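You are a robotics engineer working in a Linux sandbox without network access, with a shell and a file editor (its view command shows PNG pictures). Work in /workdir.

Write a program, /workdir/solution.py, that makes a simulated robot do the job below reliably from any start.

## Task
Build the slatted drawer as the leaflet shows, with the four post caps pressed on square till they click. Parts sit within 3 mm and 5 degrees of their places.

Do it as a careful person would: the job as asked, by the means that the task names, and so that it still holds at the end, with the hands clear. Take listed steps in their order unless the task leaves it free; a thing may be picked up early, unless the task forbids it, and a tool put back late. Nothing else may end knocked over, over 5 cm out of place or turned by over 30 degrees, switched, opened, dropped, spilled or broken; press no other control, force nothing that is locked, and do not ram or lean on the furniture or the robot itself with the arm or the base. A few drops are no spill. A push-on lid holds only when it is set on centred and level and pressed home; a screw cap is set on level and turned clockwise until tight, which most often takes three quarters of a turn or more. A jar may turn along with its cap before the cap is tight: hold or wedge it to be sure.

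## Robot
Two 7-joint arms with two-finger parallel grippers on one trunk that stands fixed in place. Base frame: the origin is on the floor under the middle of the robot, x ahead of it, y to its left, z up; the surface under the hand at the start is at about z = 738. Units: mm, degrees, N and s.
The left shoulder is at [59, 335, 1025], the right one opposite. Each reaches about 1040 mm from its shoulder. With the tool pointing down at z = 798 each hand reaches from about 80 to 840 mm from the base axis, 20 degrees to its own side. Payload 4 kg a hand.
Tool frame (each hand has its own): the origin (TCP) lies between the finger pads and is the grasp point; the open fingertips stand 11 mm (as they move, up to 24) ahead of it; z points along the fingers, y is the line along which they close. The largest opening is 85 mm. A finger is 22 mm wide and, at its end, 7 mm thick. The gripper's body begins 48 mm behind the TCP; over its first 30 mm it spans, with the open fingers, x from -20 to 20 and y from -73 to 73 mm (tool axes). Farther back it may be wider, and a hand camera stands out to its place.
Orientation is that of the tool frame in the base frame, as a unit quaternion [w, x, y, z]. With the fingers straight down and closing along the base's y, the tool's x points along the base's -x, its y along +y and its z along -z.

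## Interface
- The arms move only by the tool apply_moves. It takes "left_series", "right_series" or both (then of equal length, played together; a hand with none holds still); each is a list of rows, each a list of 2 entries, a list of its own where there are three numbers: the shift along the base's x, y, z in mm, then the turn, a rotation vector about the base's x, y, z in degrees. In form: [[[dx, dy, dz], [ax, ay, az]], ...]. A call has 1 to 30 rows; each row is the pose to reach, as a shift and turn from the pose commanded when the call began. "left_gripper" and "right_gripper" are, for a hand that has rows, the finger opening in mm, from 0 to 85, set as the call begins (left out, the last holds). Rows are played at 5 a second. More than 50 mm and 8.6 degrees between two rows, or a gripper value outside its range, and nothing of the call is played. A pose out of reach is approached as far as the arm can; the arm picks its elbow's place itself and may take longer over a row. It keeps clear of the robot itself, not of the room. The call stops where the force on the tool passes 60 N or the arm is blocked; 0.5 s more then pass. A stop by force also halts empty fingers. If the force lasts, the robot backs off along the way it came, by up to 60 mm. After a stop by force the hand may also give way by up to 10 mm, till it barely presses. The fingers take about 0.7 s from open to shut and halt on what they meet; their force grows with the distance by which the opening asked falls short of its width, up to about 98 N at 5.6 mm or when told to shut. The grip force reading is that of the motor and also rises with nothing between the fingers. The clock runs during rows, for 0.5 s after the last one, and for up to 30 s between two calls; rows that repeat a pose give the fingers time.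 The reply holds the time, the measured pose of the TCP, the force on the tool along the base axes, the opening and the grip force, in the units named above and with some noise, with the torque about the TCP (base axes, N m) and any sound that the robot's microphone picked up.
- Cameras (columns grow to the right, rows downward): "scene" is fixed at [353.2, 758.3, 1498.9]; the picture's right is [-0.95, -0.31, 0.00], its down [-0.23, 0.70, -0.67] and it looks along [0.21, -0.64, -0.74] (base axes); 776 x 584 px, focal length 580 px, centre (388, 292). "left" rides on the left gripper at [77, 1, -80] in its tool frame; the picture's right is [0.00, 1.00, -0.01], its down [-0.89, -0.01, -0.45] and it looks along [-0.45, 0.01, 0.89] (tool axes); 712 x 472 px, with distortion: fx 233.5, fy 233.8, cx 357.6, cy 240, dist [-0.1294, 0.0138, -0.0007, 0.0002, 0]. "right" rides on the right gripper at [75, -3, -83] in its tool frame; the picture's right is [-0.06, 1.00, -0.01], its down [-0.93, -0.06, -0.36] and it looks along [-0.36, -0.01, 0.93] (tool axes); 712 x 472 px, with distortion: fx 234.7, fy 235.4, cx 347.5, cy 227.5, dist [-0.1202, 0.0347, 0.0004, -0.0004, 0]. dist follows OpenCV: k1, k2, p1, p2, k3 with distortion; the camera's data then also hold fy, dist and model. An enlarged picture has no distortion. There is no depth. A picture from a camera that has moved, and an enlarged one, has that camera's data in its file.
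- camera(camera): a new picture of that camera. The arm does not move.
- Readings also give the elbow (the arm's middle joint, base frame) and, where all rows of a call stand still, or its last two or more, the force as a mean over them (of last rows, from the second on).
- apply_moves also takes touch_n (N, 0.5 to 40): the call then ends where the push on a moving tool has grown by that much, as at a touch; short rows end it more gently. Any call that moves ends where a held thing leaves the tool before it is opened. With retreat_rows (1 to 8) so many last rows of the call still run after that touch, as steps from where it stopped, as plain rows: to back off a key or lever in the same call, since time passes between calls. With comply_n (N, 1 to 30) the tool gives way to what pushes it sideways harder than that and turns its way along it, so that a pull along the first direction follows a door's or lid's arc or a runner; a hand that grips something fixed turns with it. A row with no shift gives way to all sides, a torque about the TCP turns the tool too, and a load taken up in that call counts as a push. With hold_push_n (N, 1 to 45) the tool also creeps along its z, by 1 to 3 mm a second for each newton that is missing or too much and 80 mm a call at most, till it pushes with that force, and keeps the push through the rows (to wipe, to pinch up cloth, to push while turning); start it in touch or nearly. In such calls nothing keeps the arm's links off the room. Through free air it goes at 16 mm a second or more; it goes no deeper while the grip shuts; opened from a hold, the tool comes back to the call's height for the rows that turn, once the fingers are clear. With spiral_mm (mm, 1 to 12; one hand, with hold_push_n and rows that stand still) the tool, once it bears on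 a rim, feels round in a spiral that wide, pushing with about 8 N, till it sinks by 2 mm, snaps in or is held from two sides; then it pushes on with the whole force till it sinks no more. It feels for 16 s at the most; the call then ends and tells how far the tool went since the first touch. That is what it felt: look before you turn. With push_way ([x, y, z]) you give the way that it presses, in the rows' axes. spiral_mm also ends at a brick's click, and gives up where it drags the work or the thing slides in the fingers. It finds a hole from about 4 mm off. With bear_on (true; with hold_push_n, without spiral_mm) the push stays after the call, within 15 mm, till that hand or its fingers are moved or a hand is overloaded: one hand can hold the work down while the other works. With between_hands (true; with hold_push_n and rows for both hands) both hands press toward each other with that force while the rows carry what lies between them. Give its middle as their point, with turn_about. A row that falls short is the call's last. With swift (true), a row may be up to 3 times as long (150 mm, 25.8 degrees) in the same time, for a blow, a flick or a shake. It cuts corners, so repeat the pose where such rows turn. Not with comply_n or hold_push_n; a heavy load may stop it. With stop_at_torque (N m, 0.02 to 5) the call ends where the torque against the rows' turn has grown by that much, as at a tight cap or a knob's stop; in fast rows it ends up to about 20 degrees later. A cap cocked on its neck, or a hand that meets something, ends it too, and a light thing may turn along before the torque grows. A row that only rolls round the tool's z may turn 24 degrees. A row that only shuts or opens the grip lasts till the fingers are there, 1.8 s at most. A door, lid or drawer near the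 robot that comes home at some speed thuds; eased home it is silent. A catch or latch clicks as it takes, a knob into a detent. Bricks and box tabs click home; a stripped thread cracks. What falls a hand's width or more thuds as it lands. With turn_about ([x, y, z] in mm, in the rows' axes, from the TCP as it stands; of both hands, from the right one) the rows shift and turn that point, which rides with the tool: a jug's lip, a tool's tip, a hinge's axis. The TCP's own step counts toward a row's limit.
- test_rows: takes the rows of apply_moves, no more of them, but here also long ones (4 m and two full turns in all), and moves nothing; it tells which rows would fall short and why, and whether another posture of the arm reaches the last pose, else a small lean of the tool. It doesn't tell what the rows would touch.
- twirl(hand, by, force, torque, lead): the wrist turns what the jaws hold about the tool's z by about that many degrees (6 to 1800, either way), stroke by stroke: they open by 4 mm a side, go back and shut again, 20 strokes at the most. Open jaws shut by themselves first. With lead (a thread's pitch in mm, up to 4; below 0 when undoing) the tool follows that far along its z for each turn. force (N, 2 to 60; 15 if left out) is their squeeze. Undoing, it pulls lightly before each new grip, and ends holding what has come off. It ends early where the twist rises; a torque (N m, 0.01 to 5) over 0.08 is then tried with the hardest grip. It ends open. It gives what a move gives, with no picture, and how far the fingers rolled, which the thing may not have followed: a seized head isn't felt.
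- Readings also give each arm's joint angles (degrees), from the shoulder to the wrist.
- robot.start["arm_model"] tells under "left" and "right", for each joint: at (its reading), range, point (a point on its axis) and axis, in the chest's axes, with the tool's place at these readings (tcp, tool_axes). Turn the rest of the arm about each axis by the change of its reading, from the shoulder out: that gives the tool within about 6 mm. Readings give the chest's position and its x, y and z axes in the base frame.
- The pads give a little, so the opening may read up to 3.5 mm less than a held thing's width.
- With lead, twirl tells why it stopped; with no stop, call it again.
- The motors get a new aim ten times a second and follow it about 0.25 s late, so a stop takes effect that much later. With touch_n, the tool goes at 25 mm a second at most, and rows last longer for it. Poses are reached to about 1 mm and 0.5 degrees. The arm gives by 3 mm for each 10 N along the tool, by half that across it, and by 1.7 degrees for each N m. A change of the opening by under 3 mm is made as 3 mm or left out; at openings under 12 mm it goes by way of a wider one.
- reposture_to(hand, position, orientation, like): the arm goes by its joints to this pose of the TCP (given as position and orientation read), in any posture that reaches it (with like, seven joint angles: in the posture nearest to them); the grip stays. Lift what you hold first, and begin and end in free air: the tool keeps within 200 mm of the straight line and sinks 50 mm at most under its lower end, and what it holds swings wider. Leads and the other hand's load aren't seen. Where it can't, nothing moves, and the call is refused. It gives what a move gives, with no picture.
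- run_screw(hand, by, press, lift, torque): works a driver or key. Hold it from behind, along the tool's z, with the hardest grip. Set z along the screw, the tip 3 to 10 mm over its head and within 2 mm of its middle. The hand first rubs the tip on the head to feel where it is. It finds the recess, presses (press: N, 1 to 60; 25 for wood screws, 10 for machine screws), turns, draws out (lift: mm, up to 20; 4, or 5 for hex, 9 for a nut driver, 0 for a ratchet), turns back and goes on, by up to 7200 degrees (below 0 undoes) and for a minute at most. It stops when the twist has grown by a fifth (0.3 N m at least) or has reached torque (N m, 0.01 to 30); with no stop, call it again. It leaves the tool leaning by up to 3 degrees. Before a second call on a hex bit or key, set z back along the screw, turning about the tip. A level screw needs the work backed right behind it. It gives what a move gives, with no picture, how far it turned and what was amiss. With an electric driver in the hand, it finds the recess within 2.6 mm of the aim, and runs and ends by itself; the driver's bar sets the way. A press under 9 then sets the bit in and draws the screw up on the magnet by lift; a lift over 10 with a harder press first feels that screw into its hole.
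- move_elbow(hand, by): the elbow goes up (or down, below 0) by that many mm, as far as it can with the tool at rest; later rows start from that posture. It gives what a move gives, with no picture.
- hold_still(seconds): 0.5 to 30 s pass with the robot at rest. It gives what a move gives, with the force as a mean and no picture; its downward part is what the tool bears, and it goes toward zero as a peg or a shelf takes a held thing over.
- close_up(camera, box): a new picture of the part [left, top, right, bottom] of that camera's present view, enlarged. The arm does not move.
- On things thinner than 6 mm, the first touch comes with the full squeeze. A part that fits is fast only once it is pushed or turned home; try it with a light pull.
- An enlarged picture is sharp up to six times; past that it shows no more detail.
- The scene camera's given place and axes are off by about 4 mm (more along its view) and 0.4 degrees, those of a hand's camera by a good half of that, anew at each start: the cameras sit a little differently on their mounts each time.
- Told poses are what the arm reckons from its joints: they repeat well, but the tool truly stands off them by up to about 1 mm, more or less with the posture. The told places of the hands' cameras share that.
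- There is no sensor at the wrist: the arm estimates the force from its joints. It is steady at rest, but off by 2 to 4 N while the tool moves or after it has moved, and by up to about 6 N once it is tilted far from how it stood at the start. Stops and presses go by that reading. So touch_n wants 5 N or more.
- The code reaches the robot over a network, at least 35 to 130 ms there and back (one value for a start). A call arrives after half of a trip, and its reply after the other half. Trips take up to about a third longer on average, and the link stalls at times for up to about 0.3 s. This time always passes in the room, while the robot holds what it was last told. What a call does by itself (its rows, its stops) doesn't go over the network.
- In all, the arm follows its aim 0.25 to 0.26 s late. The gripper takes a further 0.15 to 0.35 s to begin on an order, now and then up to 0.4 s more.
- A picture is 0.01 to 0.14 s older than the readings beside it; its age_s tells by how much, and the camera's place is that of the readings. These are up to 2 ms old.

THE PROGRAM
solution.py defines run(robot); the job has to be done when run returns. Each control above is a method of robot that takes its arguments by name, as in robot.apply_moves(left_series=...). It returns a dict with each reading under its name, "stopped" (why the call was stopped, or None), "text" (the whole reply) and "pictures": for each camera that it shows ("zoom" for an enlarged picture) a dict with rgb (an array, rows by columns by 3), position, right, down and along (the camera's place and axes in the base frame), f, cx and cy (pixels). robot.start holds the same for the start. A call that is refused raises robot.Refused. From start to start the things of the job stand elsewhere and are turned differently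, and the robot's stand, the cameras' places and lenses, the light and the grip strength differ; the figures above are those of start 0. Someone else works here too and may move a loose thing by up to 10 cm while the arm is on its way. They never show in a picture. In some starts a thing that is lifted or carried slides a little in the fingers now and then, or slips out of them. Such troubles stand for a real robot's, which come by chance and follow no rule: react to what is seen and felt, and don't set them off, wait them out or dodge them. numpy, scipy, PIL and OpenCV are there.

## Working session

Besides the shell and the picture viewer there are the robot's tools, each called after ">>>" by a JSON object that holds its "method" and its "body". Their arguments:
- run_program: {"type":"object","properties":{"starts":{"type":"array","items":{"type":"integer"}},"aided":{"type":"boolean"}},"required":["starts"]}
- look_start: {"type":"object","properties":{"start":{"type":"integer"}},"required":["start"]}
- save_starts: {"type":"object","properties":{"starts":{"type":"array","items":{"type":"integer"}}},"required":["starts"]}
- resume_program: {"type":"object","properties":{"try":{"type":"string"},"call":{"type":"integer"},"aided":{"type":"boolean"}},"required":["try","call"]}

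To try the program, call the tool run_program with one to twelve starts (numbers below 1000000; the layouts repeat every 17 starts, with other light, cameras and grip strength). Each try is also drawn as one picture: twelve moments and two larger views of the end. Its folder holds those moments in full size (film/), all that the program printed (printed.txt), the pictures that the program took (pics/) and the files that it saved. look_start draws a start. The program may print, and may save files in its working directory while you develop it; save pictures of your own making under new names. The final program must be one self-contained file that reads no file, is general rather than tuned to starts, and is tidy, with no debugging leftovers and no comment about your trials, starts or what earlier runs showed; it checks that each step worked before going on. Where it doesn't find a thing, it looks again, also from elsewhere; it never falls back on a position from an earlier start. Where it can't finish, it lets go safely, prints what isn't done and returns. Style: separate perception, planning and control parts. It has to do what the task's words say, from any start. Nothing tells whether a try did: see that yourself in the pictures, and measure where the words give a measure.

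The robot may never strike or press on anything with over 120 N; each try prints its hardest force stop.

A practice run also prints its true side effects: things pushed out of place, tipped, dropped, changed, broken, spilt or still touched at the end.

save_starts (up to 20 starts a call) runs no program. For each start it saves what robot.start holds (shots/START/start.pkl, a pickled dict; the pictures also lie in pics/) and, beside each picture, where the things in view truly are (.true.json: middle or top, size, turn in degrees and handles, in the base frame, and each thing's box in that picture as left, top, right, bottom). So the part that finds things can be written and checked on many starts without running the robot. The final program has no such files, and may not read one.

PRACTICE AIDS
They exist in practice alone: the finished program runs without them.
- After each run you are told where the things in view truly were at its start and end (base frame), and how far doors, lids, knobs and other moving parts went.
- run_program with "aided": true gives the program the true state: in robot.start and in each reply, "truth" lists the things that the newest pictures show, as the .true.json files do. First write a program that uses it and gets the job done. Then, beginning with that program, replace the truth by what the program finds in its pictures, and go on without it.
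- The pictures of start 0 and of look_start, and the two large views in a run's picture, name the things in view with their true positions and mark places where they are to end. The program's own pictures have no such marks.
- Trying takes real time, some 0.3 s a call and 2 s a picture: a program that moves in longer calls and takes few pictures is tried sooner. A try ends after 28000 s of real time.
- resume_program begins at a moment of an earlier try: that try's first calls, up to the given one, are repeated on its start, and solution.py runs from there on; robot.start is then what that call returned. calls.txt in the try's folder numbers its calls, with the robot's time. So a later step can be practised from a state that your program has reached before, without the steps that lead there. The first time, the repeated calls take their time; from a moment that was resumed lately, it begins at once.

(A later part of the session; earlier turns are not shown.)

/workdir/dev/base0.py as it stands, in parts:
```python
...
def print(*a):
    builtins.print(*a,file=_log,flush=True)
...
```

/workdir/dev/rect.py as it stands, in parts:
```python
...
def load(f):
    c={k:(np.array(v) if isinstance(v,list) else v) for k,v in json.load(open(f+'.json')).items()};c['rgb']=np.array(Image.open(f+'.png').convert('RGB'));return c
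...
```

```bash
cd /workdir && cat src/c_perception.py
```

```text
# ======================================================================================
# Perception
# ======================================================================================

TABLE_AREA = ((170, -780), (1010, 840))
MAP_CELL = 2.0


def ramp(value, zero, one):
    return np.clip((value - zero) / (one - zero), 0, 1)


def likeness(rgb, material):
    """How much colours look like a material, from 0 to 1, whatever the exposure."""
    log = np.log(rgb + 5)
    red, yellow = log[..., 0] - log[..., 1], log[..., 1] - log[..., 2]
    if material == "wood":
        return ramp(yellow, 0.15, 0.3) * ramp(red, -0.15, 0) * ramp(yellow - red, -0.12, 0.05)
    if material == "red":
        return ramp(red, 0.18, 0.33) * ramp(1.5 * red - yellow, -0.12, 0.08)
    if material == "brown":
        return ramp(red + yellow, 0.25, 0.5)
    if material == "green":
        return ramp(red, -0.1, -0.3) * ramp(yellow, 0.02, 0.15)
    if material == "black":
        return ramp(red + yellow, -0.2, -0.05) * ramp(red, 0.42, 0.28) * ramp(yellow, 0.5, 0.33)
    if material == "table":
        return ramp(red + yellow, 0.3, 0.1) * ramp(yellow, 0.25, 0.1)
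    return ramp(red + yellow, -0.15, -0.02) * ramp(red + yellow, 0.6, 0.4)


@dataclass(eq=False)
class Mount:
    """How a hand's camera really sits, relative to the place that is told."""
    correction: np.ndarray = field(default_factory=lambda: np.eye(4))


class View:
    """An undistorted picture from a hand's camera, with the tool's pose when it was taken."""

    def __init__(self, picture, mount, tool, gap):
        self.rgb = cv2.GaussianBlur(np.asarray(picture["rgb"], np.float32), (0, 0), 0.6)
        axes = np.column_stack([picture[name] for name in ("right", "down", "along")])
        self.told = frame(picture["position"], Rotation.from_matrix(axes).as_matrix())
        self.focal = picture["f"]
        self.centre = np.array([picture["cx"], picture["cy"]]) - 0.5
        self.size = np.array(self.rgb.shape[1::-1])
        self.mount, self.tool = mount, tool
        self.fingers = [box.placed(tool) for box in finger_boxes(gap)]
        self._free = None

    @property
    def pose(self):
        return self.told @ self.mount.correction

    def pixels(self, points, pose=None):
        local = carry(inverse(self.pose if pose is None else pose), points)
        depth = np.maximum(local[..., 2:], 1e-3)
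        return np.clip(self.centre + self.focal * local[..., :2] / depth, -9e3, 9e3)

    def colours(self, pixels):
        return cv2.remap(self.rgb, pixels.astype(np.float32), None, cv2.INTER_LINEAR,
                         borderMode=cv2.BORDER_REPLICATE)

    def shows(self, points, screens, pose=None):
        """Which points are in the picture and hidden neither by the fingers nor by `screens`."""
        pose = self.pose if pose is None else pose
        pixels = self.pixels(points, pose)
        seen = np.all((pixels > 4) & (pixels < self.size - 5), axis=-1)
        for box in self.fingers:
            seen[seen] = ~box.hides(pose[:3, 3], points[seen], 1.0)
        for box in screens:
            seen[seen] = ~box.hides(pose[:3, 3], points[seen], -0.3)
        return seen

    def free(self, pixels):
        """1 where pixels show the room, fading to 0 at the fingers and the picture's border."""
        if self._free is None:
            grid = np.stack(np.meshgrid(*(np.arange(0, n, 8) for n in self.size)), axis=-1)
            rays = np.dstack([(grid - self.centre) / self.focal, np.ones(grid.shape[:2])])
            seen = self.shows(carry(self.pose, 400 * rays), []).astype(np.float32)
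            self._free = cv2.erode(seen, np.ones((3, 3)))
        return cv2.remap(self._free, (pixels / 8).astype(np.float32), None, cv2.INTER_LINEAR)


# ---- Fitting models to the edges in pictures -----------------------------------------

def edge_points(bodies, spacing):
    """Points along the bodies' edges: place, direction, face normals, radius, length, material."""
    rows, materials = [], []
    for body in bodies:
        rotation = body.pose[:3, :3]
        for edge in body.shape.edges:
            length = norm(edge.end - edge.start) - 3
            count = int(np.ceil(length / spacing))
            way = unit(edge.end - edge.start)
            places = edge.start + np.outer(1.5 + (np.arange(count) + 0.5) * length / count, way)
            rest = [*rotation @ way, *rotation @ edge.normals[0], *rotation @ edge.normals[1],
                    edge.radius, length / count]
            rows.append(np.hstack([carry(body.pose, places * body.scale), np.tile(rest, (count, 1))]))
            materials += [body.shape.material] * count
    return np.vstack(rows), np.array(materials)


def edge_profiles(view, pose, samples, screens, taps):
    """Scans a picture across the visible model edges, at the offsets `taps`.

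    Returns, for each sample: its place, the direction of the scan, the length of edge that it
    stands for, the size of a pixel there, and the edge strength at each tap.
    """
    rows, materials = samples
    eye = pose[:3, 3]
    sight = unit(eye - rows[:, :3])
    facing = np.stack([(rows[:, 6:9] * sight).sum(1), (rows[:, 9:12] * sight).sum(1)])
    keep = (facing.max(0) > 0.03) & (norm(np.cross(rows[:, 3:6], sight)) > 0.12)
    keep[keep] = view.shows(rows[keep, :3], screens, pose)
    if keep.sum() < 4:
        return None
    rows, materials, sight = rows[keep], materials[keep], sight[keep]
    crease = facing.min(0)[keep] > 0.03
    along, corner, radius = rows[:, 3:6], rows[:, 6:9] + rows[:, 9:12], rows[:, 12:13]
    across = np.cross(along, sight)
    length = rows[:, 13] * norm(across) * np.where(crease & (radius[:, 0] > 0), 0.35, 1)
    across = unit(across) * np.where((across * corner).sum(1) < 0, -1, 1)[:, None]
    places = rows[:, :3] + radius * (np.where(crease[:, None], unit(corner), across) - corner)

    pixel = 1 / norm(view.pixels(places + across, pose) - view.pixels(places, pose))
    scan = places[:, None] + taps[:, None] * across[:, None]
    stride = along[:, None] * np.clip(2 * pixel, 0.5, 1.2)[:, None, None]
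    rgb = sum(view.colours(view.pixels(scan + k * stride, pose)) for k in (-1, 0, 1)) / 3
    step = taps[1] - taps[0]
    blur = max(np.median(pixel), 0.22) / step
    rgb = cv2.GaussianBlur(rgb, (0, 1), 0.7 * blur)
    level = cv2.GaussianBlur(rgb.mean(axis=2), (0, 1), 8 * blur) + 20
    contrast = norm(np.gradient(rgb, axis=1)) * 2 * blur / level
    inside = np.roll(rgb, int(np.ceil(2 * blur)), axis=1)
    for material in set(materials):
        own = materials == material
        like = cv2.GaussianBlur(likeness(inside[own], material), (0, 1), 2 * blur)
        contrast[own] *= ramp(like, -0.08, 0.45)
    return places, across, length, pixel, contrast / (contrast + 0.2)


@dataclass
class Scan:
    """Edge strengths across model edges, and how the unknowns shift those edges."""
    slopes: np.ndarray
    length: np.ndarray
    pixel: np.ndarray
    strength: np.ndarray
    taps: np.ndarray

    def best_on_grid(self, reach):
        """The shift and turn, within `reach`, that lays most of the model on edges."""
        lever = np.percentile(np.abs(self.slopes[:, :6]), 95, axis=0)
        stride = max(1.0, np.median(self.pixel))
        ticks = [np.linspace(-r, r, 2 * min(int(np.ceil(r * arm / stride)), 10) + 1)
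                 for r, arm in zip(reach, lever)]
        grid = np.stack(np.meshgrid(*ticks), axis=-1).reshape(-1, 6)
        step = self.taps[1] - self.taps[0]
        some = np.unique(np.linspace(0, len(self.length) - 1, 500).astype(int))
        wide = cv2.dilate(self.strength[some], np.ones((1, int(stride / step) | 1)))
        wide = cv2.GaussianBlur(wide, (0, 1), 0.3 * stride / step)
        index = np.rint((grid @ self.slopes[some, :6].T - self.taps[0]) / step).astype(int)
        score = wide[np.arange(len(some)), np.clip(index, 0, len(self.taps) - 1)] @ self.length[some]
        return grid[np.argmax(score * (1 - 0.02 * norm(grid / np.maximum(reach, 1e-6))))]

    def nearest_edges(self, expected, width):
        """Offset and strength of the likeliest edge near each sample's expected offset."""
        s, row = self.strength, np.arange(len(self.length))
        peaks = s[:, 1:-1] * ((s[:, 1:-1] >= s[:, :-2]) & (s[:, 1:-1] > s[:, 2:]))
        near = np.exp(-0.5 * ((self.taps[1:-1] - expected[:, None]) / width[:, None]) ** 2)
        k = np.argmax(peaks * near, axis=1) + 1
        bend = np.minimum(s[row, k - 1] - 2 * s[row, k] + s[row, k + 1], -1e-6)
        fine = np.clip(0.5 * (s[row, k - 1] - s[row, k + 1]) / bend, -0.5, 0.5)
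        return self.taps[k] + fine * (self.taps[1] - self.taps[0]), peaks[row, k - 1]

    def solve(self, so_far, prior):
        """Robust least squares. Returns the unknowns' change and spread, and the edges' support."""
        change, tolerance = np.zeros(len(prior)), np.maximum(0.55, self.pixel)
        scaled = self.slopes * prior
        for widen in (2.5, 2.0, 1.5, 1.0, 1.0):
            expected = self.slopes @ change
            offset, strength = self.nearest_edges(expected, widen * tolerance)
            miss = np.abs(offset - expected) / (widen * tolerance)
            weight = (ramp(strength, 0.1, 0.6) * np.clip(1 - (miss / 2) ** 2, 0, 1) ** 2
                      * self.length / 25 / (0.35 * tolerance) ** 2)
            spread = np.linalg.inv((scaled.T * weight) @ scaled + np.eye(len(prior)))
            change = prior * (spread @ ((scaled.T * weight) @ offset - so_far / prior))
        support = np.average(ramp(strength, 0.1, 0.3) * ramp(miss, 1.6, 0.8), weights=self.length)
        return change, prior * np.sqrt(np.diag(spread)), support


@dataclass
class Fit:
    """`motion` takes the bodies to where they are seen; `support` is the share of edges found."""
    motion: np.ndarray
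    growth: float = 1.0
    support: float = 0.0
    spread: np.ndarray = field(default_factory=lambda: np.full(6, np.inf))
    corrections: dict = field(default_factory=dict)


def twist(values):
    return frame(values[:3], turn(values[3:6]))


def twist_slopes(pose, places, across):
    """How far edges shift for each mm along and each degree about the axes of `pose`."""
    rotation = pose[:3, :3]
    return np.hstack([across @ rotation,
                      np.radians(np.cross(places - pose[:3, 3], across) @ rotation)])


def fit(bodies, views, sigma, reach=None, others=(), pivot=None, growth=0.0, mounts=()):
    """Moves `bodies`, as one, onto their edges in `views`.

    `sigma` is the doubt in their pose and `reach` the range that is searched, both as shifts
    and turns in the frame `pivot`. `others` may hide them. With `growth`, their size is fitted
    too, and so are the corrections of the cameras in `mounts`.
    """
    pivot = bodies[0].pose if pivot is None else pivot
    wobble = 0.4 if len(views) > 1 else 0.0
    prior = np.maximum(1e-6, [*sigma, growth, *([2.5] * 3 + [0.3] * 3) * len(mounts),
                              *[wobble] * (3 * len(views))])
    unknowns = np.zeros(len(prior))
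    of_mount = {mount: slice(7 + 6 * i, 13 + 6 * i) for i, mount in enumerate(mounts)}
    first = 7 + 6 * len(mounts)
    of_view = [slice(first + 3 * i, first + 3 * i + 3) for i in range(len(views))]
    spacing = np.clip(max(norm(body.bounds().half) for body in bodies) / 25, 1.5, 6)
    near = [box for other in others if norm(other.middle() - bodies[0].middle()) < 330
            for box in other.boxes()]

    def scan(span):
        motion = pivot @ twist(unknowns) @ inverse(pivot)
        moved = [Body(b.kind, motion @ b.pose, b.scale * (1 + unknowns[6])) for b in bodies]
        samples = edge_points(moved, spacing)
        screens = [box for body in moved for box in body.boxes()] + near
        step = np.clip(0.6 * min(norm(view.pose[:3, 3] - moved[0].middle()) / view.focal
                                 for view in views), max(0.15, span / 70), 0.7)
        taps, parts = np.arange(-span, span, step), []
        for view, own in zip(views, of_view):
            mount = of_mount.get(view.mount)
            pose = shifted(view.pose @ twist(unknowns[mount]) if mount else view.pose, unknowns[own])
            profiles = edge_profiles(view, pose, samples, screens, taps)
            if profiles:
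                places, across = profiles[:2]
                slopes = np.zeros((len(places), len(prior)))
                slopes[:, :6] = twist_slopes(shifted(pivot, pivot[:3, :3] @ unknowns[:3]), places, across)
                slopes[:, 6] = ((places - moved[0].pose[:3, 3]) * across).sum(1)
                slopes[:, own] = -across
                if mount:
                    slopes[:, mount] = -twist_slopes(pose, places, across)
                parts.append((slopes, *profiles[2:]))
        return Scan(*map(np.concatenate, zip(*parts)), taps) if parts else None

    if reach is not None:
        lever = max(norm(body.bounds().outline(1e3) - pivot[:3, 3]).max() for body in bodies)
        coarse = scan(4 + norm(reach[:3]) + lever * np.radians(norm(reach[3:])))
        if coarse:
            unknowns[:6] = coarse.best_on_grid(np.array(reach, float))
    for _ in range(4):
        fine = scan(7.0)
        if fine is None:
            return Fit(np.eye(4))
        change, spread, support = fine.solve(unknowns, prior)
        unknowns += change
        if np.abs(fine.slopes @ change).max() < 0.7:
            break
    return Fit(pivot @ twist(unknowns) @ inverse(pivot), 1 + unknowns[6], support, spread[:6],
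               {mount: mount.correction @ twist(unknowns[own]) for mount, own in of_mount.items()})


def fit_resting(bodies, views, others, shift=6.0, yaw=4.0, height=0.7, **options):
    """Fits bodies that can only have slid and turned on what they stand on."""
    pivot = upright(*bodies[0].middle(), yaw_of(bodies[0].pose))
    return fit(bodies, views, (shift, shift, height, 0.1, 0.1, yaw),
               (shift, shift, height if height > 2 else 0, 0, 0, yaw), others, pivot, **options)


def groove_turn(post, views, others):
    """The quarter turn that lays the model's grooves on the notches in the post's top.

    Returns that turn and how clearly it beats the next best.
    """
    patch = np.array([(x, y, 0) for x in (-1.5, 0, 1.5) for y in (-2, 0, 2)])
    quarters = [turn(90 * k * Z) for k in range(4)]
    spots = np.array([(patch + (9.5, y, POST_HEIGHT)) @ q.T for y in (0, 9.3) for q in quarters])
    spots = carry(post.pose, spots * post.scale)
    stud = Box.spanning((-4.7, 4.7), (-4.7, 4.7), (POST_HEIGHT, POST_HEIGHT + STUD))
    screens = [stud.placed(post.pose, post.scale)] + [other.bounds() for other in others]
    total, weights = np.zeros(4), np.full(4, 1e-6)
    for view in views:
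        seen = view.shows(spots, screens)
        if seen[4:].sum() >= len(patch):
            log = np.log(view.colours(view.pixels(spots)) + 10)
            unlike = np.minimum(norm(log[:4] - np.median(log[4:][seen[4:]], axis=0)), 1.0)
            sharp = (view.focal / norm(view.pose[:3, 3] - spots[0, 0])) ** 2
            total += sharp * (unlike * seen[:4]).sum(1)
            weights += sharp * seen[:4].sum(1)
    notch = (total + 0.4e-6) / weights
    pairs = notch + np.roll(notch, -1)
    return 90 * np.argmax(pairs), np.diff(np.sort(pairs))[-1]


# ---- Finding things on the table -----------------------------------------------------

def plan_map(views, height, area, cue, tall=False):
    """A cue's value over the plane at `height`, from the views that look most steeply on it.

    The flanks of `tall` things look like their tops, so for those all views have to agree.
    """
    xs, ys = (np.arange(low, high, MAP_CELL) for low, high in zip(*area))
    cells = np.stack([*np.meshgrid(xs, ys, indexing="ij"), np.full((len(xs), len(ys)), height)], -1)
    total, weights, agreed = np.zeros(cells.shape[:2]), np.full(cells.shape[:2], 1e-6), 1.0
    for view in views:
        pixels, sight = view.pixels(cells), view.pose[:3, 3] - cells
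        free, steep = view.free(pixels), sight[..., 2] ** 2 / (sight ** 2).sum(-1)
        if free.any():
            value = cue(view.colours(pixels), view)
            total += free * steep ** 5 * value
            weights += free * steep ** 5
            if tall:
                solid = cv2.morphologyEx(value, cv2.MORPH_CLOSE, np.ones((7, 7)))
                agreed *= 1 - 0.5 * free * ramp(steep, 0.15, 0.4) * (1 - solid)
    return (agreed * total / weights).astype(np.float32), cells


def cue_for(material):
    """What tells a material from its surroundings on a plan map."""
    def table_colour(view):
        some = view.rgb[::6, ::6].reshape(-1, 3)
        table = some[(likeness(some, "table") > 0.9) & (some[:, 2] > 40)]
        return np.median(table if len(table) > 50 else some, axis=0)

    def cue(rgb, view):
        if material == "black":
            dark = ramp(np.log((rgb[..., 2] + 5) / (table_colour(view)[2] + 5)), 0.2, -0.8)
            return dark * (0.3 + 0.7 * likeness(rgb, material))
        bright = np.log((rgb[..., 0] + 5) / (table_colour(view)[0] + 5))
        if material == "white":
            return likeness(rgb, material) * ramp(bright, 0.1, 0.45)
        if material == "wood":
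            return likeness(rgb, material) * ramp(bright, -0.4, 0.9)
        return likeness(rgb, material)
    return cue


def footprint_kernel(half, yaw):
    """Weighs a turned rectangle against a border along its sides and its ends."""
    slack = max(0.0, 0.25 * (half[1] - 30))
    border = 9 + 2 * slack
    count = int((norm(half) + border) / MAP_CELL) + 2
    cells = np.stack(np.meshgrid(*[np.arange(-count, count + 1) * MAP_CELL] * 2, indexing="ij"), -1)
    beyond = np.abs(cells @ turn(yaw * Z)[:2, :2]) - half
    within = ramp(beyond, MAP_CELL / 2, -MAP_CELL / 2)
    beside = ramp(beyond, border + MAP_CELL, border) - ramp(beyond - slack, MAP_CELL / 2, -MAP_CELL / 2)
    zones = (within[..., 0] * within[..., 1], within[..., 0] * beside[..., 1],
             beside[..., 0] * within[..., 1])
    ends = 0.5 if half[0] < 2 * half[1] else 0.25
    return sum(share * zone / zone.sum() for share, zone in zip((1, ends - 1, -ends), zones))


def footprint_peaks(values, cells, half, count):
    """The likeliest places and yaws of a rectangle on a plan map, best first."""
    period = 90 if np.isclose(*half) else 180
    yaws = np.arange(0, period, np.clip(np.degrees(max(3.5, half[1] / 12) / half[0]), 2, 10))
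    best, best_yaw = np.full(values.shape, -np.inf, np.float32), np.zeros(values.shape)
    for yaw in yaws:
        score = cv2.filter2D(values, -1, footprint_kernel(half, yaw).astype(np.float32),
                             borderType=cv2.BORDER_REPLICATE)
        best_yaw[score > best] = yaw
        best = np.maximum(best, score)
    for _ in range(count):
        at = np.unravel_index(np.argmax(best), best.shape)
        if best[at] < 0.08:
            return
        yield cells[at], best_yaw[at], best[at]
        local = (cells - cells[at])[..., :2] @ turn(best_yaw[at] * Z)[:2, :2]
        best[np.all(np.abs(local) < half + 8, axis=-1)] = -np.inf


def find(model, views, known, count, area=TABLE_AREA):
    """Finds up to `count` bodies that rest as `model` does, apart from the `known` ones."""
    corners = model.bounds().outline(1e3)
    half, middle = np.ptp(corners[:, :2], axis=0) / 2, model.middle()
    standing = model.pose[2, 2] > 0.9
    top = corners[:, 2].max() - standing * model.scale * {POST: STUD, LONG: EAR, SHORT: EAR}.get(model.kind, 0)
    values, cells = plan_map(views, top, area, cue_for(model.shape.material), model.kind in (POST, DIVIDER))
    found = []
    for place, yaw, score in footprint_peaks(values, cells, half, 3 * count + 12):
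        others = [*known, *found]
        if any(other.bounds().distance(place - 2 * Z) < 3 for other in others):
            continue
        tries = [model.at(upright(*place[:2], 0, yaw + flip) @ shifted(model.pose, -middle * (X + Y)))
                 for flip in (np.arange(0, 360, 90) if standing and model.kind == POST else (0,) if standing else (0, 180))]
        fits = [fit_resting([body], views, others, 6, min(25, 350 / half[0]), 1.0) for body in tries]
        body, result = max(zip(tries, fits), key=lambda pair: pair[1].support)
        DEBUG("find", model.kind, np.round(place), round(yaw), round(float(score), 2), round(result.support, 2), np.round(result.spread[:2], 1))
        if result.support > 0.55 and result.spread[:2].max() < 2.5:
            found.append(body.at(result.motion @ body.pose))
            if len(found) == count:
                break
    return found


def find_bottom(views, table, scale, height_doubt, growth):
    """Finds the drawer bottom; its height and size are fitted within the given doubts."""
    values, cells = plan_map(views, table + PLATE * scale, TABLE_AREA,
                             lambda rgb, view: likeness(rgb, "wood"))
    best, best_support = None, 0.45
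    for place, yaw, score in footprint_peaks(values, cells, scale * np.array([130, 85]), 3):
        for size in np.unique(scale + growth * np.array([-1, -0.5, 0, 0.5, 1])):
            body = Body(BOTTOM, upright(*place, yaw), size)
            result = fit_resting([body], views, (), 12, 3, height_doubt, growth=growth)
            DEBUG("bottom", np.round(place), round(yaw), round(float(score), 2), size, round(result.support, 2))
            if result.support > best_support:
                best = Body(BOTTOM, result.motion @ body.pose, size * result.growth)
                best_support = result.support
        if best_support > 0.6:
            break
    return best


def find_leaflet(views, table):
    """Finds the leaflet by its lower edge, where white paper meets the table."""
    values, cells = plan_map(views, table + 3, ((500, -600), (1200, 700)), cue_for("white"))
    ticks = np.arange(-125, 126) * MAP_CELL
    grid = np.stack(np.meshgrid(ticks, ticks, indexing="ij"), -1)
    guesses = []
    for yaw in range(-45, 46, 3):
        back, aside = np.moveaxis(grid @ turn(yaw * Z)[:2, :2], -1, 0)
        paper = (back > 0) & (back < 14) & (np.abs(aside) < 195)
        before = (back < 0) & (back > -14) & (np.abs(aside) < 195)
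        beside = (back > 0) & (back < 14) & (np.abs(np.abs(aside) - 230) < 15)
        kernel = paper / paper.sum() - 0.7 * before / before.sum() - 0.3 * beside / beside.sum()
        score = cv2.filter2D(values, -1, kernel.astype(np.float32), borderType=cv2.BORDER_REPLICATE)
        at = np.unravel_index(np.argmax(score), score.shape)
        guesses.append((score[at], upright(*cells[at], yaw)))
    score, pose = max(guesses, key=lambda guess: guess[0])
    pose = pose @ frame(rotation=turn(-LEAFLET_SLOPE * Y))
    fits = [(fit([Body(LEAFLET, pose, size)], views, (6, 20, 6, 2, 3, 2), (3, 20, 3, 0, 0, 0), growth=0.02), size)
            for size in (0.94, 0.97, 1.0, 1.03, 1.06)]
    result, size = max(fits, key=lambda pair: pair[0].support)
    DEBUG("leaflet", round(float(score), 2), [round(f.support, 2) for f, _ in fits], size * result.growth, angle_between((result.motion @ pose)[:3, 2], Z))
    return Body(LEAFLET, result.motion @ pose, size * result.growth) if score > 0.3 else None
```

```bash
cd /workdir && cat dev/lib.py dev/t1.py dev/collect.py dev/reach.py; nproc; free -g
```

```text
import glob,sys,pickle,time,os
def DEBUG(*a):
    if os.environ.get('V'): print('   ',*a)
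for f in sorted(glob.glob('/workdir/src/*.py')): exec(compile(open(f).read(),f,'exec'))
from PIL import Image
def draw(view,bodies,others=(),k=1):
    im=cv2.resize((255*(view.rgb/255)**.8).astype('u1'),None,fx=k,fy=k,interpolation=cv2.INTER_CUBIC)
    if not bodies: return im
    rows,_=edge_points(bodies,2.0);sight=unit(view.pose[:3,3]-rows[:,:3])
    ok=np.maximum((rows[:,6:9]*sight).sum(1),(rows[:,9:12]*sight).sum(1))>0
    P=rows[ok,:3];P=P[view.shows(P,[b for o in [*bodies,*others] for b in o.boxes()])]
    for u,v in ((view.pixels(P)+.5)*k-.5).round().astype(int): im[v,u]=(0,255,255)
    return im
def mont(ims,nc,w,out='dev/m.jpg'):
    h=int(w*ims[0].shape[0]/ims[0].shape[1]);ims=[cv2.resize(i,(w,h),interpolation=cv2.INTER_AREA) if i.shape[1]!=w else i for i in ims]
    while len(ims)%nc: ims.append(ims[0]*0)
    Image.fromarray(np.vstack([np.hstack(ims[i:i+nc]) for i in range(0,len(ims),nc)])).save(out,quality=92)
exec(open('dev/lib.py').read())
ims=[]
for f in sorted(glob.glob('runs/006_start%s/data.pkl'%sys.argv[1])):
    d=pickle.load(open(f,'rb'));M=dict(left=Mount(),right=Mount());t0=time.time()
    mk=lambda v:View(v['pic'],M[v['side']],v['tool'],v['gap'])
    V=[mk(v) for v in d['survey']];C=[mk(v) for v in d['calib']]
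    T={(t['name'],tuple(t['centre'])):t for v in d['survey']+d['calib'] for t in v['truth']}.values()
    b=find_bottom(V,738,1.0,12,0.06);print(f,np.round(b.pose[:3,3],1),round(b.scale,4),round(time.time()-t0,1))
    r=fit([b],V+C,(5,5,5,.1,.1,2),growth=.03,mounts=list(M.values()))
    for m,c in r.corrections.items(): m.correction=c;print('  cal',np.round(c[:3,3],1),np.round(turn_vector(c[:3,:3]),2),end='')
    b=Body(BOTTOM,r.motion@b.pose,b.scale*r.growth);s=b.scale;tz=b.pose[2,3]-18*s;tb=d['truth'][0]
    print('\n  ',np.round(b.pose[:3,3],1),round(yaw_of(b.pose),1),round(s,4),round(tz,1),round(r.support,2),tb['centre'],tb['yaw'],round(sum(tb['size'][:2])/430,4),tb['foot_top_z'],round(time.time()-t0,1))
    V+=C
    known=[b,find_leaflet(V,tz)]
    for kind,z,n in((POST,18,4),(DIVIDER,27,1),(LONG,12,4),(SHORT,12,4),(CAP,0,4)):
        got=find(Body(kind,upright(0,0,tz+z*s),s),V,known,n);o=[]
        for g in got:
            c=''
            if kind==POST:
                a,c=groove_turn(g,V,[x for x in got if x is not g]);g.pose=g.pose@upright(0,0,0,a);c=' c%.1f'%c
            t=min((t for t in T if t['name']==kind),key=lambda t:norm(g.middle()-t['centre']))
            o.append('(%.1f %.1f %.1f, %.0f%s)'%(*(g.middle()-t['centre']),wrap(yaw_of(g.pose)-t['yaw'],g.shape.symmetry),c))
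        known+=got;print('  ',kind,*o,round(time.time()-t0,1))
    ims+=[draw(V[i],known) for i in(2,11)]
mont(ims[:4],2,712)

import pickle
_log=open('log.txt','w')
def log(*a): print(*a,file=_log,flush=True)
class Hd:
    def __init__(s,robot,side):
        s.robot=robot;s.side=side;s.r=robot.start;m=robot.start['arm_model'][side]
        s.S=np.array(m['point'][1])+robot.start['chest position']
        s.sign=1 if side=='left' else -1
        s.aim=s.pose
    @property
    def pose(s):
        return frame(s.r[s.side+'_position'],Rotation.from_quat(s.r[s.side+'_orientation'],scalar_first=True).as_matrix())
    def par(s,T,near=0):
        lean,spin=lean_and_spin(T[:3,:3]);az=heading(T[:3,3]-310*T[:3,2]-s.S)
        return np.r_[T[:3,3],lean,az+near+wrap(spin-az-near)]
    def go(s,T,gap=None):
        a=s.par(s.aim,-s.sign*s.r[s.side+'_joint angles'][6]);b=s.par(T)
        n=int(max(1,np.ceil(norm((b-a)[:3])/45),np.ceil(norm((b-a)[3:])/7.5)))
        P=[tool_pose(p[:3],p[6],p[3:6]) for p in np.linspace(a,b,n+1)[1:]];P+=P[-1:]
        for i in range(0,len(P),22):
            rows=[[(p[:3,3]-s.aim[:3,3]).tolist(),turn_vector(p[:3,:3]@s.aim[:3,:3].T).tolist()] for p in P[i:i+22]]
            kw={s.side+'_series':rows}
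            if gap is not None: kw[s.side+'_gripper']=gap
            s.r=s.robot.apply_moves(**kw);s.aim=P[i:i+22][-1]
        log(s.side,s.r['t'],np.round(b),np.round(difference(s.pose,T),1),np.round(s.r[s.side+'_joint angles']),s.r['stopped'],[k for k in s.r if 'reach' in k])
        if difference(s.pose,T)[0]>3 or difference(s.pose,T)[1]>2: s.aim=s.pose
        if abs(s.r[s.side+'_joint angles'][2])>35:
            s.r=s.robot.move_elbow(hand=s.side,by=200);log('  elbow',s.r['t'],np.round(difference(s.pose,T),1),np.round(s.r[s.side+'_joint angles']),[l for l in s.r['text'].split('\n') if not l.startswith(('left_','right_','chest','t:'))])
    def look(s,box=(60,0,652,392)):
        r=s.robot.close_up(camera=s.side,box=list(box));return dict(pic=r['pictures']['zoom'],side=s.side,tool=s.pose,gap=s.r[s.side+'_finger_gap'],truth=r['truth'])
def run(robot):
    out=dict(survey=[],calib=[],truth=robot.start['truth'])
    hs=[Hd(robot,'left'),Hd(robot,'right')]
    for h in hs: h.go(tool_pose([420,h.sign*520,1030],-h.sign*90),30)
    b=[t for t in robot.start['truth'] if t['name']=='drawer bottom'][0]
    for h in hs:
        g=h.sign
        for x,y,z,sp in((420,300,1030,-90),(440,30,1030,-90),(600,130,1050,90),(640,430,1050,90),(420,520,1030,90)):
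            h.go(tool_pose([x,g*y,z],g*sp));out['survey'].append(h.look())
        c=np.array(b['centre']);az=heading(c-h.S);u=np.array([np.cos(np.radians(az)),np.sin(np.radians(az)),0]);v=np.cross(Z,u)
        for sp,ln in((130,-10*v),(0,-35*v),(-130,-10*v),(-90,25*u*g-15*v)):
            T=tool_pose(c+200*Z,az+g*sp,ln)
            while norm(T[:3,3]-310*T[:3,2]-h.S)>715: T[:3,3]-=5*u
            h.go(T);out['calib'].append(h.look())
        h.go(tool_pose([420,h.sign*520,1030],-h.sign*90),30)
    pickle.dump(out,open('data.pkl','wb'))
import pickle,numpy as np,json
def things(i):
    th={}
    for c in ('scene','left','right'):
        for t in json.load(open(f'shots/{i}/pics/000_{c}.true.json'))['things']:
            th[(t['name'],tuple(t['centre']))]=t
    return list(th.values())
if __name__=='__main__':
  L=np.array([59,335]);R=np.array([59,-335])
  f=lambda p:f"{np.linalg.norm(p[:2]-L):.0f}/{np.linalg.norm(p[:2]-R):.0f}"
  for i in list(range(17))+[17,34,30,47,64]:
    T=things(i); d=pickle.load(open(f'shots/{i}/start.pkl','rb'))
    b=[t for t in T if t['name']=='drawer bottom'][0]; s=b['size'][0]/260; a=np.radians(b['yaw'])
    Rm=np.array([[np.cos(a),-np.sin(a)],[np.sin(a),np.cos(a)]])
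    cs=[np.array(b['centre'][:2])+Rm@np.array([x*115,y*70])*s for x,y in((1,1),(-1,1),(-1,-1),(1,-1))]
    g=lambda n:' '.join(f(np.array(t['centre'])) for t in T if t['name']==n)
    print(i,'s%.2f'%s,'H',*[f(c) for c in cs],'| P',g('corner post'),'| S',g('short slat').split()[-1],'D',g('divider'),'| C',g('post cap'))
  for i in range(0,34,2):
    d=pickle.load(open(f'shots/{i}/start.pkl','rb'))
    o=[]
    for h in('left','right'):
        p=d['pictures'][h]; M=np.diag([-1,1,-1])
        o+=[np.round(M@(p['position']-d[h+'_position'])),np.round(M@p['along'],2),p['f'],p['rgb'].shape[:2],p['model']]
    print(i,*o,d['chest position'],'dist' in d['pictures']['scene'])
2
               total        used        free      shared  buff/cache   available
Mem:               3           0           3           0           0           3
Swap:              0           0           0
```

View /workdir/start0/pics/000_scene.png

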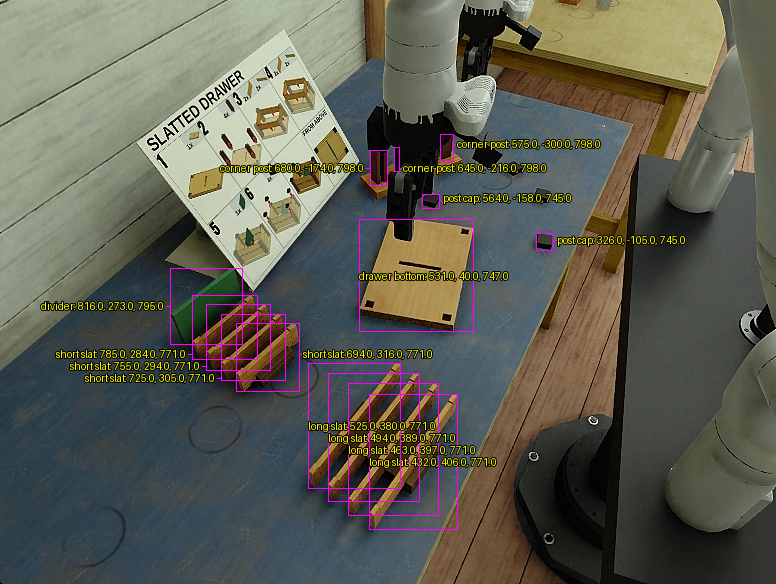

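```bash
cd /workdir && python3 dev/reach.py 2>&1 | head -17; ls runs; python3 -c "
import pickle
d=pickle.load(open('shots/0/start.pkl','rb'))
print(d.keys()); print(d['arm_model'])
"; cat shots/0/pics/000_scene.true.json | head -c 2500
```

```text
0 s0.95 H 677/611 559/720 441/621 583/491 | P 803/642 804/598 809/556 818/517 | S 728/954 D 760/971 | C 706/535 515/352
1 s0.94 H 669/750 549/830 433/717 578/623 | P 539/549 581/526 624/507 670/494 | S 642/998 D 673/1012 | C 394/634 740/575
2 s1.07 H 531/679 421/819 277/715 426/549 | P 604/658 637/625 675/598 716/576 | S 627/1102 D 661/1137 | C 622/788 785/747
3 s1.01 H 683/791 479/601 571/519 751/730 | P 715/606 757/592 799/582 845/578 | S 632/917 D 666/940 | C 672/489 918/715
4 s1.06 H 650/431 490/573 371/483 566/301 | P 734/440 776/419 819/407 865/403 | S 577/800 D 612/822 | C 735/244 632/210
5 s0.99 H 607/673 517/808 383/714 498/556 | P 593/546 633/521 677/500 722/487 | S 611/1000 D 643/1018 | C 776/456 662/766
6 s0.96 H 608/457 792/645 738/713 535/550 | P 723/440 746/404 771/372 799/347 | S 631/858 D 661/887 | C 809/263 487/366
7 s0.94 H 457/662 590/539 687/660 576/763 | P 673/558 702/529 734/503 768/483 | S 704/987 D 734/1018 | C 574/414 504/362
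8 s1.01 H 397/452 576/616 517/710 304/574 | P 591/489 650/502 709/521 767/545 | S 551/854 D 584/865 | C 569/412 608/280
9 s0.97 H 679/643 611/790 476/705 561/535 | P 774/558 829/583 885/612 942/645 | S 651/966 D 683/982 | C 713/695 688/393
10 s0.94 H 702/621 644/768 514/690 585/520 | P 790/595 817/572 846/553 877/538 | S 636/932 D 668/957 | C 456/556 1031/688
11 s1.01 H 587/906 356/762 390/647 609/811 | P 700/757 704/711 712/666 725/624 | S 592/997 D 626/1024 | C 393/515 600/402
12 s0.97 H 531/718 317/600 388/478 576/620 | P 706/495 742/472 780/454 820/443 | S 650/961 D 683/990 | C 894/464 531/435
13 s0.95 H 558/669 619/493 740/592 690/745 | P 755/519 780/489 807/463 838/443 | S 775/955 D 807/977 | C 815/611 893/443
14 s0.93 H 635/607 610/781 480/723 512/530 | P 731/567 739/524 750/482 765/444 | S 577/889 D 611/903 | C 376/589 751/357
15 s1.06 H 751/731 544/527 646/448 828/676 | P 811/497 859/494 908/499 959/511 | S 734/813 D 769/841 | C 1007/681 1029/540
16 s1.06 H 680/583 581/735 439/642 564/461 | P 704/512 737/479 773/453 812/433 | S 621/868 D 656/890 | C 507/361 406/447
002_start12
002_start4
004_start0
005_start12
006_start0
006_start11
006_start13
006_start15
006_start2
006_start6
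006_start7
dict_keys(['stopped', 'text', 't', 'left_position', 'left_orientation', 'left_ft_force', 'left_moment', 'left_finger_gap', 'left_grasp_force', 'left_joint angles', 'left_elbow', 'right_position', 'right_orientation', 'right_ft_force', 'right_moment', 'right_finger_gap', 'right_grasp_force', 'right_joint angles', 'right_elbow', 'chest position', 'chest axes', 'pictures', 'arm_model'])
{'left': {'at': [-14.82, 26.1, -44.92, 81.89, 18.38, 79.53, 149.51], 'range': [[-175.0, 175.0], [-126.0, 126.0], [-175.0, 175.0], [2.0, 145.0], [-175.0, 175.0], [-117.0, 117.0], [-175.0, 175.0]], 'point': [[60.0, 330.0, -128.4], [58.6, 335.2, 0.0], [146.5, 365.0, 188.9], [233.2, 383.3, 379.8], [407.1, 273.9, 343.9], [496.7, 220.9, 324.7], [496.6, 220.6, 157.2]], 'axis': [[0.0, 0.0, -1.0], [-0.2557, 0.9668, 0.0], [0.4253, 0.1125, 0.898], [0.432, 0.8467, -0.3107], [0.8473, -0.499, -0.1817], [0.5074, 0.8617, -0.0006], [-0.0003, -0.0005, -1.0]], 'slides': [False, False, False, False, False, False, False], 'tcp': [496.5, 220.6, 15.2], 'tool_axes': [[-1.0, -0.0001, 0.0003], [-0.0001, 1.0, -0.0005], [-0.0003, -0.0005, -1.0]]}, 'right': {'at': [-13.4, 32.54, -48.75, 86.23, 25.07, 72.62, 141.57], 'range': [[-175.0, 175.0], [-126.0, 126.0], [-175.0, 175.0], [2.0, 145.0], [-175.0, 175.0], [-117.0, 117.0], [-175.0, 175.0]], 'point': [[60.0, -330.0, -128.4], [58.8, -335.2, 0.0], [167.4, -367.7, 177.4], [274.5, -388.9, 357.3], [427.4, -260.2, 297.7], [506.5, -197.3, 266.0], [506.4, -197.1, 98.6]], 'axis': [[0.0, 0.0, 1.0], [0.2317, 0.9728, 0.0], [-0.5232, 0.1246, -0.843], [-0.4637, 0.7883, 0.4044], [-0.7478, -0.593, 0.2985], [-0.6213, 0.7835, -0.0001], [-0.0003, -0.0001, 1.0]], 'slides': [False, False, False, False, False, False, False], 'tcp': [506.5, -197.1, -43.5], 'tool_axes': [[-1.0, 0.0003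, -0.0003], [0.0003, 1.0, 0.0001], [0.0003, 0.0001, -1.0]]}}
{"time_s": 0.0, "things": [{"name": "drawer bottom", "centre": [531.0, 40.0, 747.0], "size": [246.0, 161.0, 17.0], "yaw": -85.0, "tilt": 0, "foot_top_z": [738.0, 756.0], "box": [359, 219, 473, 331]}, {"name": "corner post", "centre": [680.0, -174.0, 798.0], "size": [25.0, 25.0, 107.0], "yaw": 140.0, "tilt": 0, "foot_top_z": [744.0, 851.0], "box": [370, 150, 387, 185]}, {"name": "corner post", "centre": [645.0, -216.0, 798.0], "size": [25.0, 25.0, 107.0], "yaw": 44.0, "tilt": 0, "foot_top_z": [744.0, 851.0], "box": [394, 147, 399, 171]}, {"name": "corner post", "centre": [610.0, -258.0, 798.0], "size": [25.0, 25.0, 107.0], "yaw": -40.0, "tilt": 0, "foot_top_z": [744.0, 851.0]}, {"name": "corner post", "centre": [575.0, -300.0, 798.0], "size": [25.0, 25.0, 107.0], "yaw": -42.0, "tilt": 0, "foot_top_z": [744.0, 851.0], "box": [440, 134, 453, 160]}, {"name": "long slat", "centre": [432.0, 406.0, 771.0], "size": [205.0, 8.0, 43.0], "yaw": 74.0, "tilt": 0, "foot_top_z": [750.0, 793.0], "box": [369, 394, 457, 529]}, {"name": "long slat", "centre": [463.0, 397.0, 771.0], "size": [205.0, 8.0, 43.0], "yaw": 74.0, "tilt": 0, "foot_top_z": [750.0, 793.0], "box": [348, 383, 438, 515]}, {"name": "long slat", "centre": [494.0, 389.0, 771.0], "size": [205.0, 8.0, 43.0], "yaw": 74.0, "tilt": 0, "foot_top_z": [750.0, 793.0], "box": [328, 373, 419, 501]}, {"name": "long slat", "centre": [525.0, 380.0, 771.0], "size": [205.0, 8.0, 43.0], "yaw": 74.0, "tilt": 0, "foot_top_z": [750.0, 793.0], "box": [308, 363, 400, 488]}, {"name": "short slat", "centre": [694.0, 316.0, 771.0], "size": [120.0, 8.0, 43.0], "yaw": 71.0, "tilt": 0, "foot_top_z": [750.0, 793.0], "box": [236, 323, 299, 391]}, {"name": "short slat", "centre": [725.0, 305.0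, 771.0], "size": [120.0, 8.0, 43.0], "yaw": 71.0, "tilt": 0, "foot_top_z": [750.0, 793.0], "box": [221, 314, 285, 380]}, {"name": "short slat", "centre": [755.0, 294.0, 771.0], "size": [120.0, 8.0, 43.0], "yaw": 71.0, "tilt": 0, "foot_top_z": [750.0, 793.0], "box": [206, 304, 270, 370]}, {"name": "short slat", "centre": [785.0, 284.0, 771.0], "size": [120.0, 8.0, 43.0], "yaw": 71.0, "tilt": 0, "foot_top_z": [750.0, 793.0], "box": [192, 295, 257, 359]}, {"name": "divider", "centre": [816.0, 273.0, 795.0], "size": [122.0, 8.0, 82.0], "yaw": 71.0, "tilt": 0, "foot_top_z": [754.0, 836.0], "box": [170, 268, 242, 344]}, {"name": "post cap", "centre": [564.0, -158.0, 745.0], "size": [28.0, 28.0, 13.0], "yaw": -4.0, "tilt": 0, "foot_top_z": [739.0, 752.0], 
```

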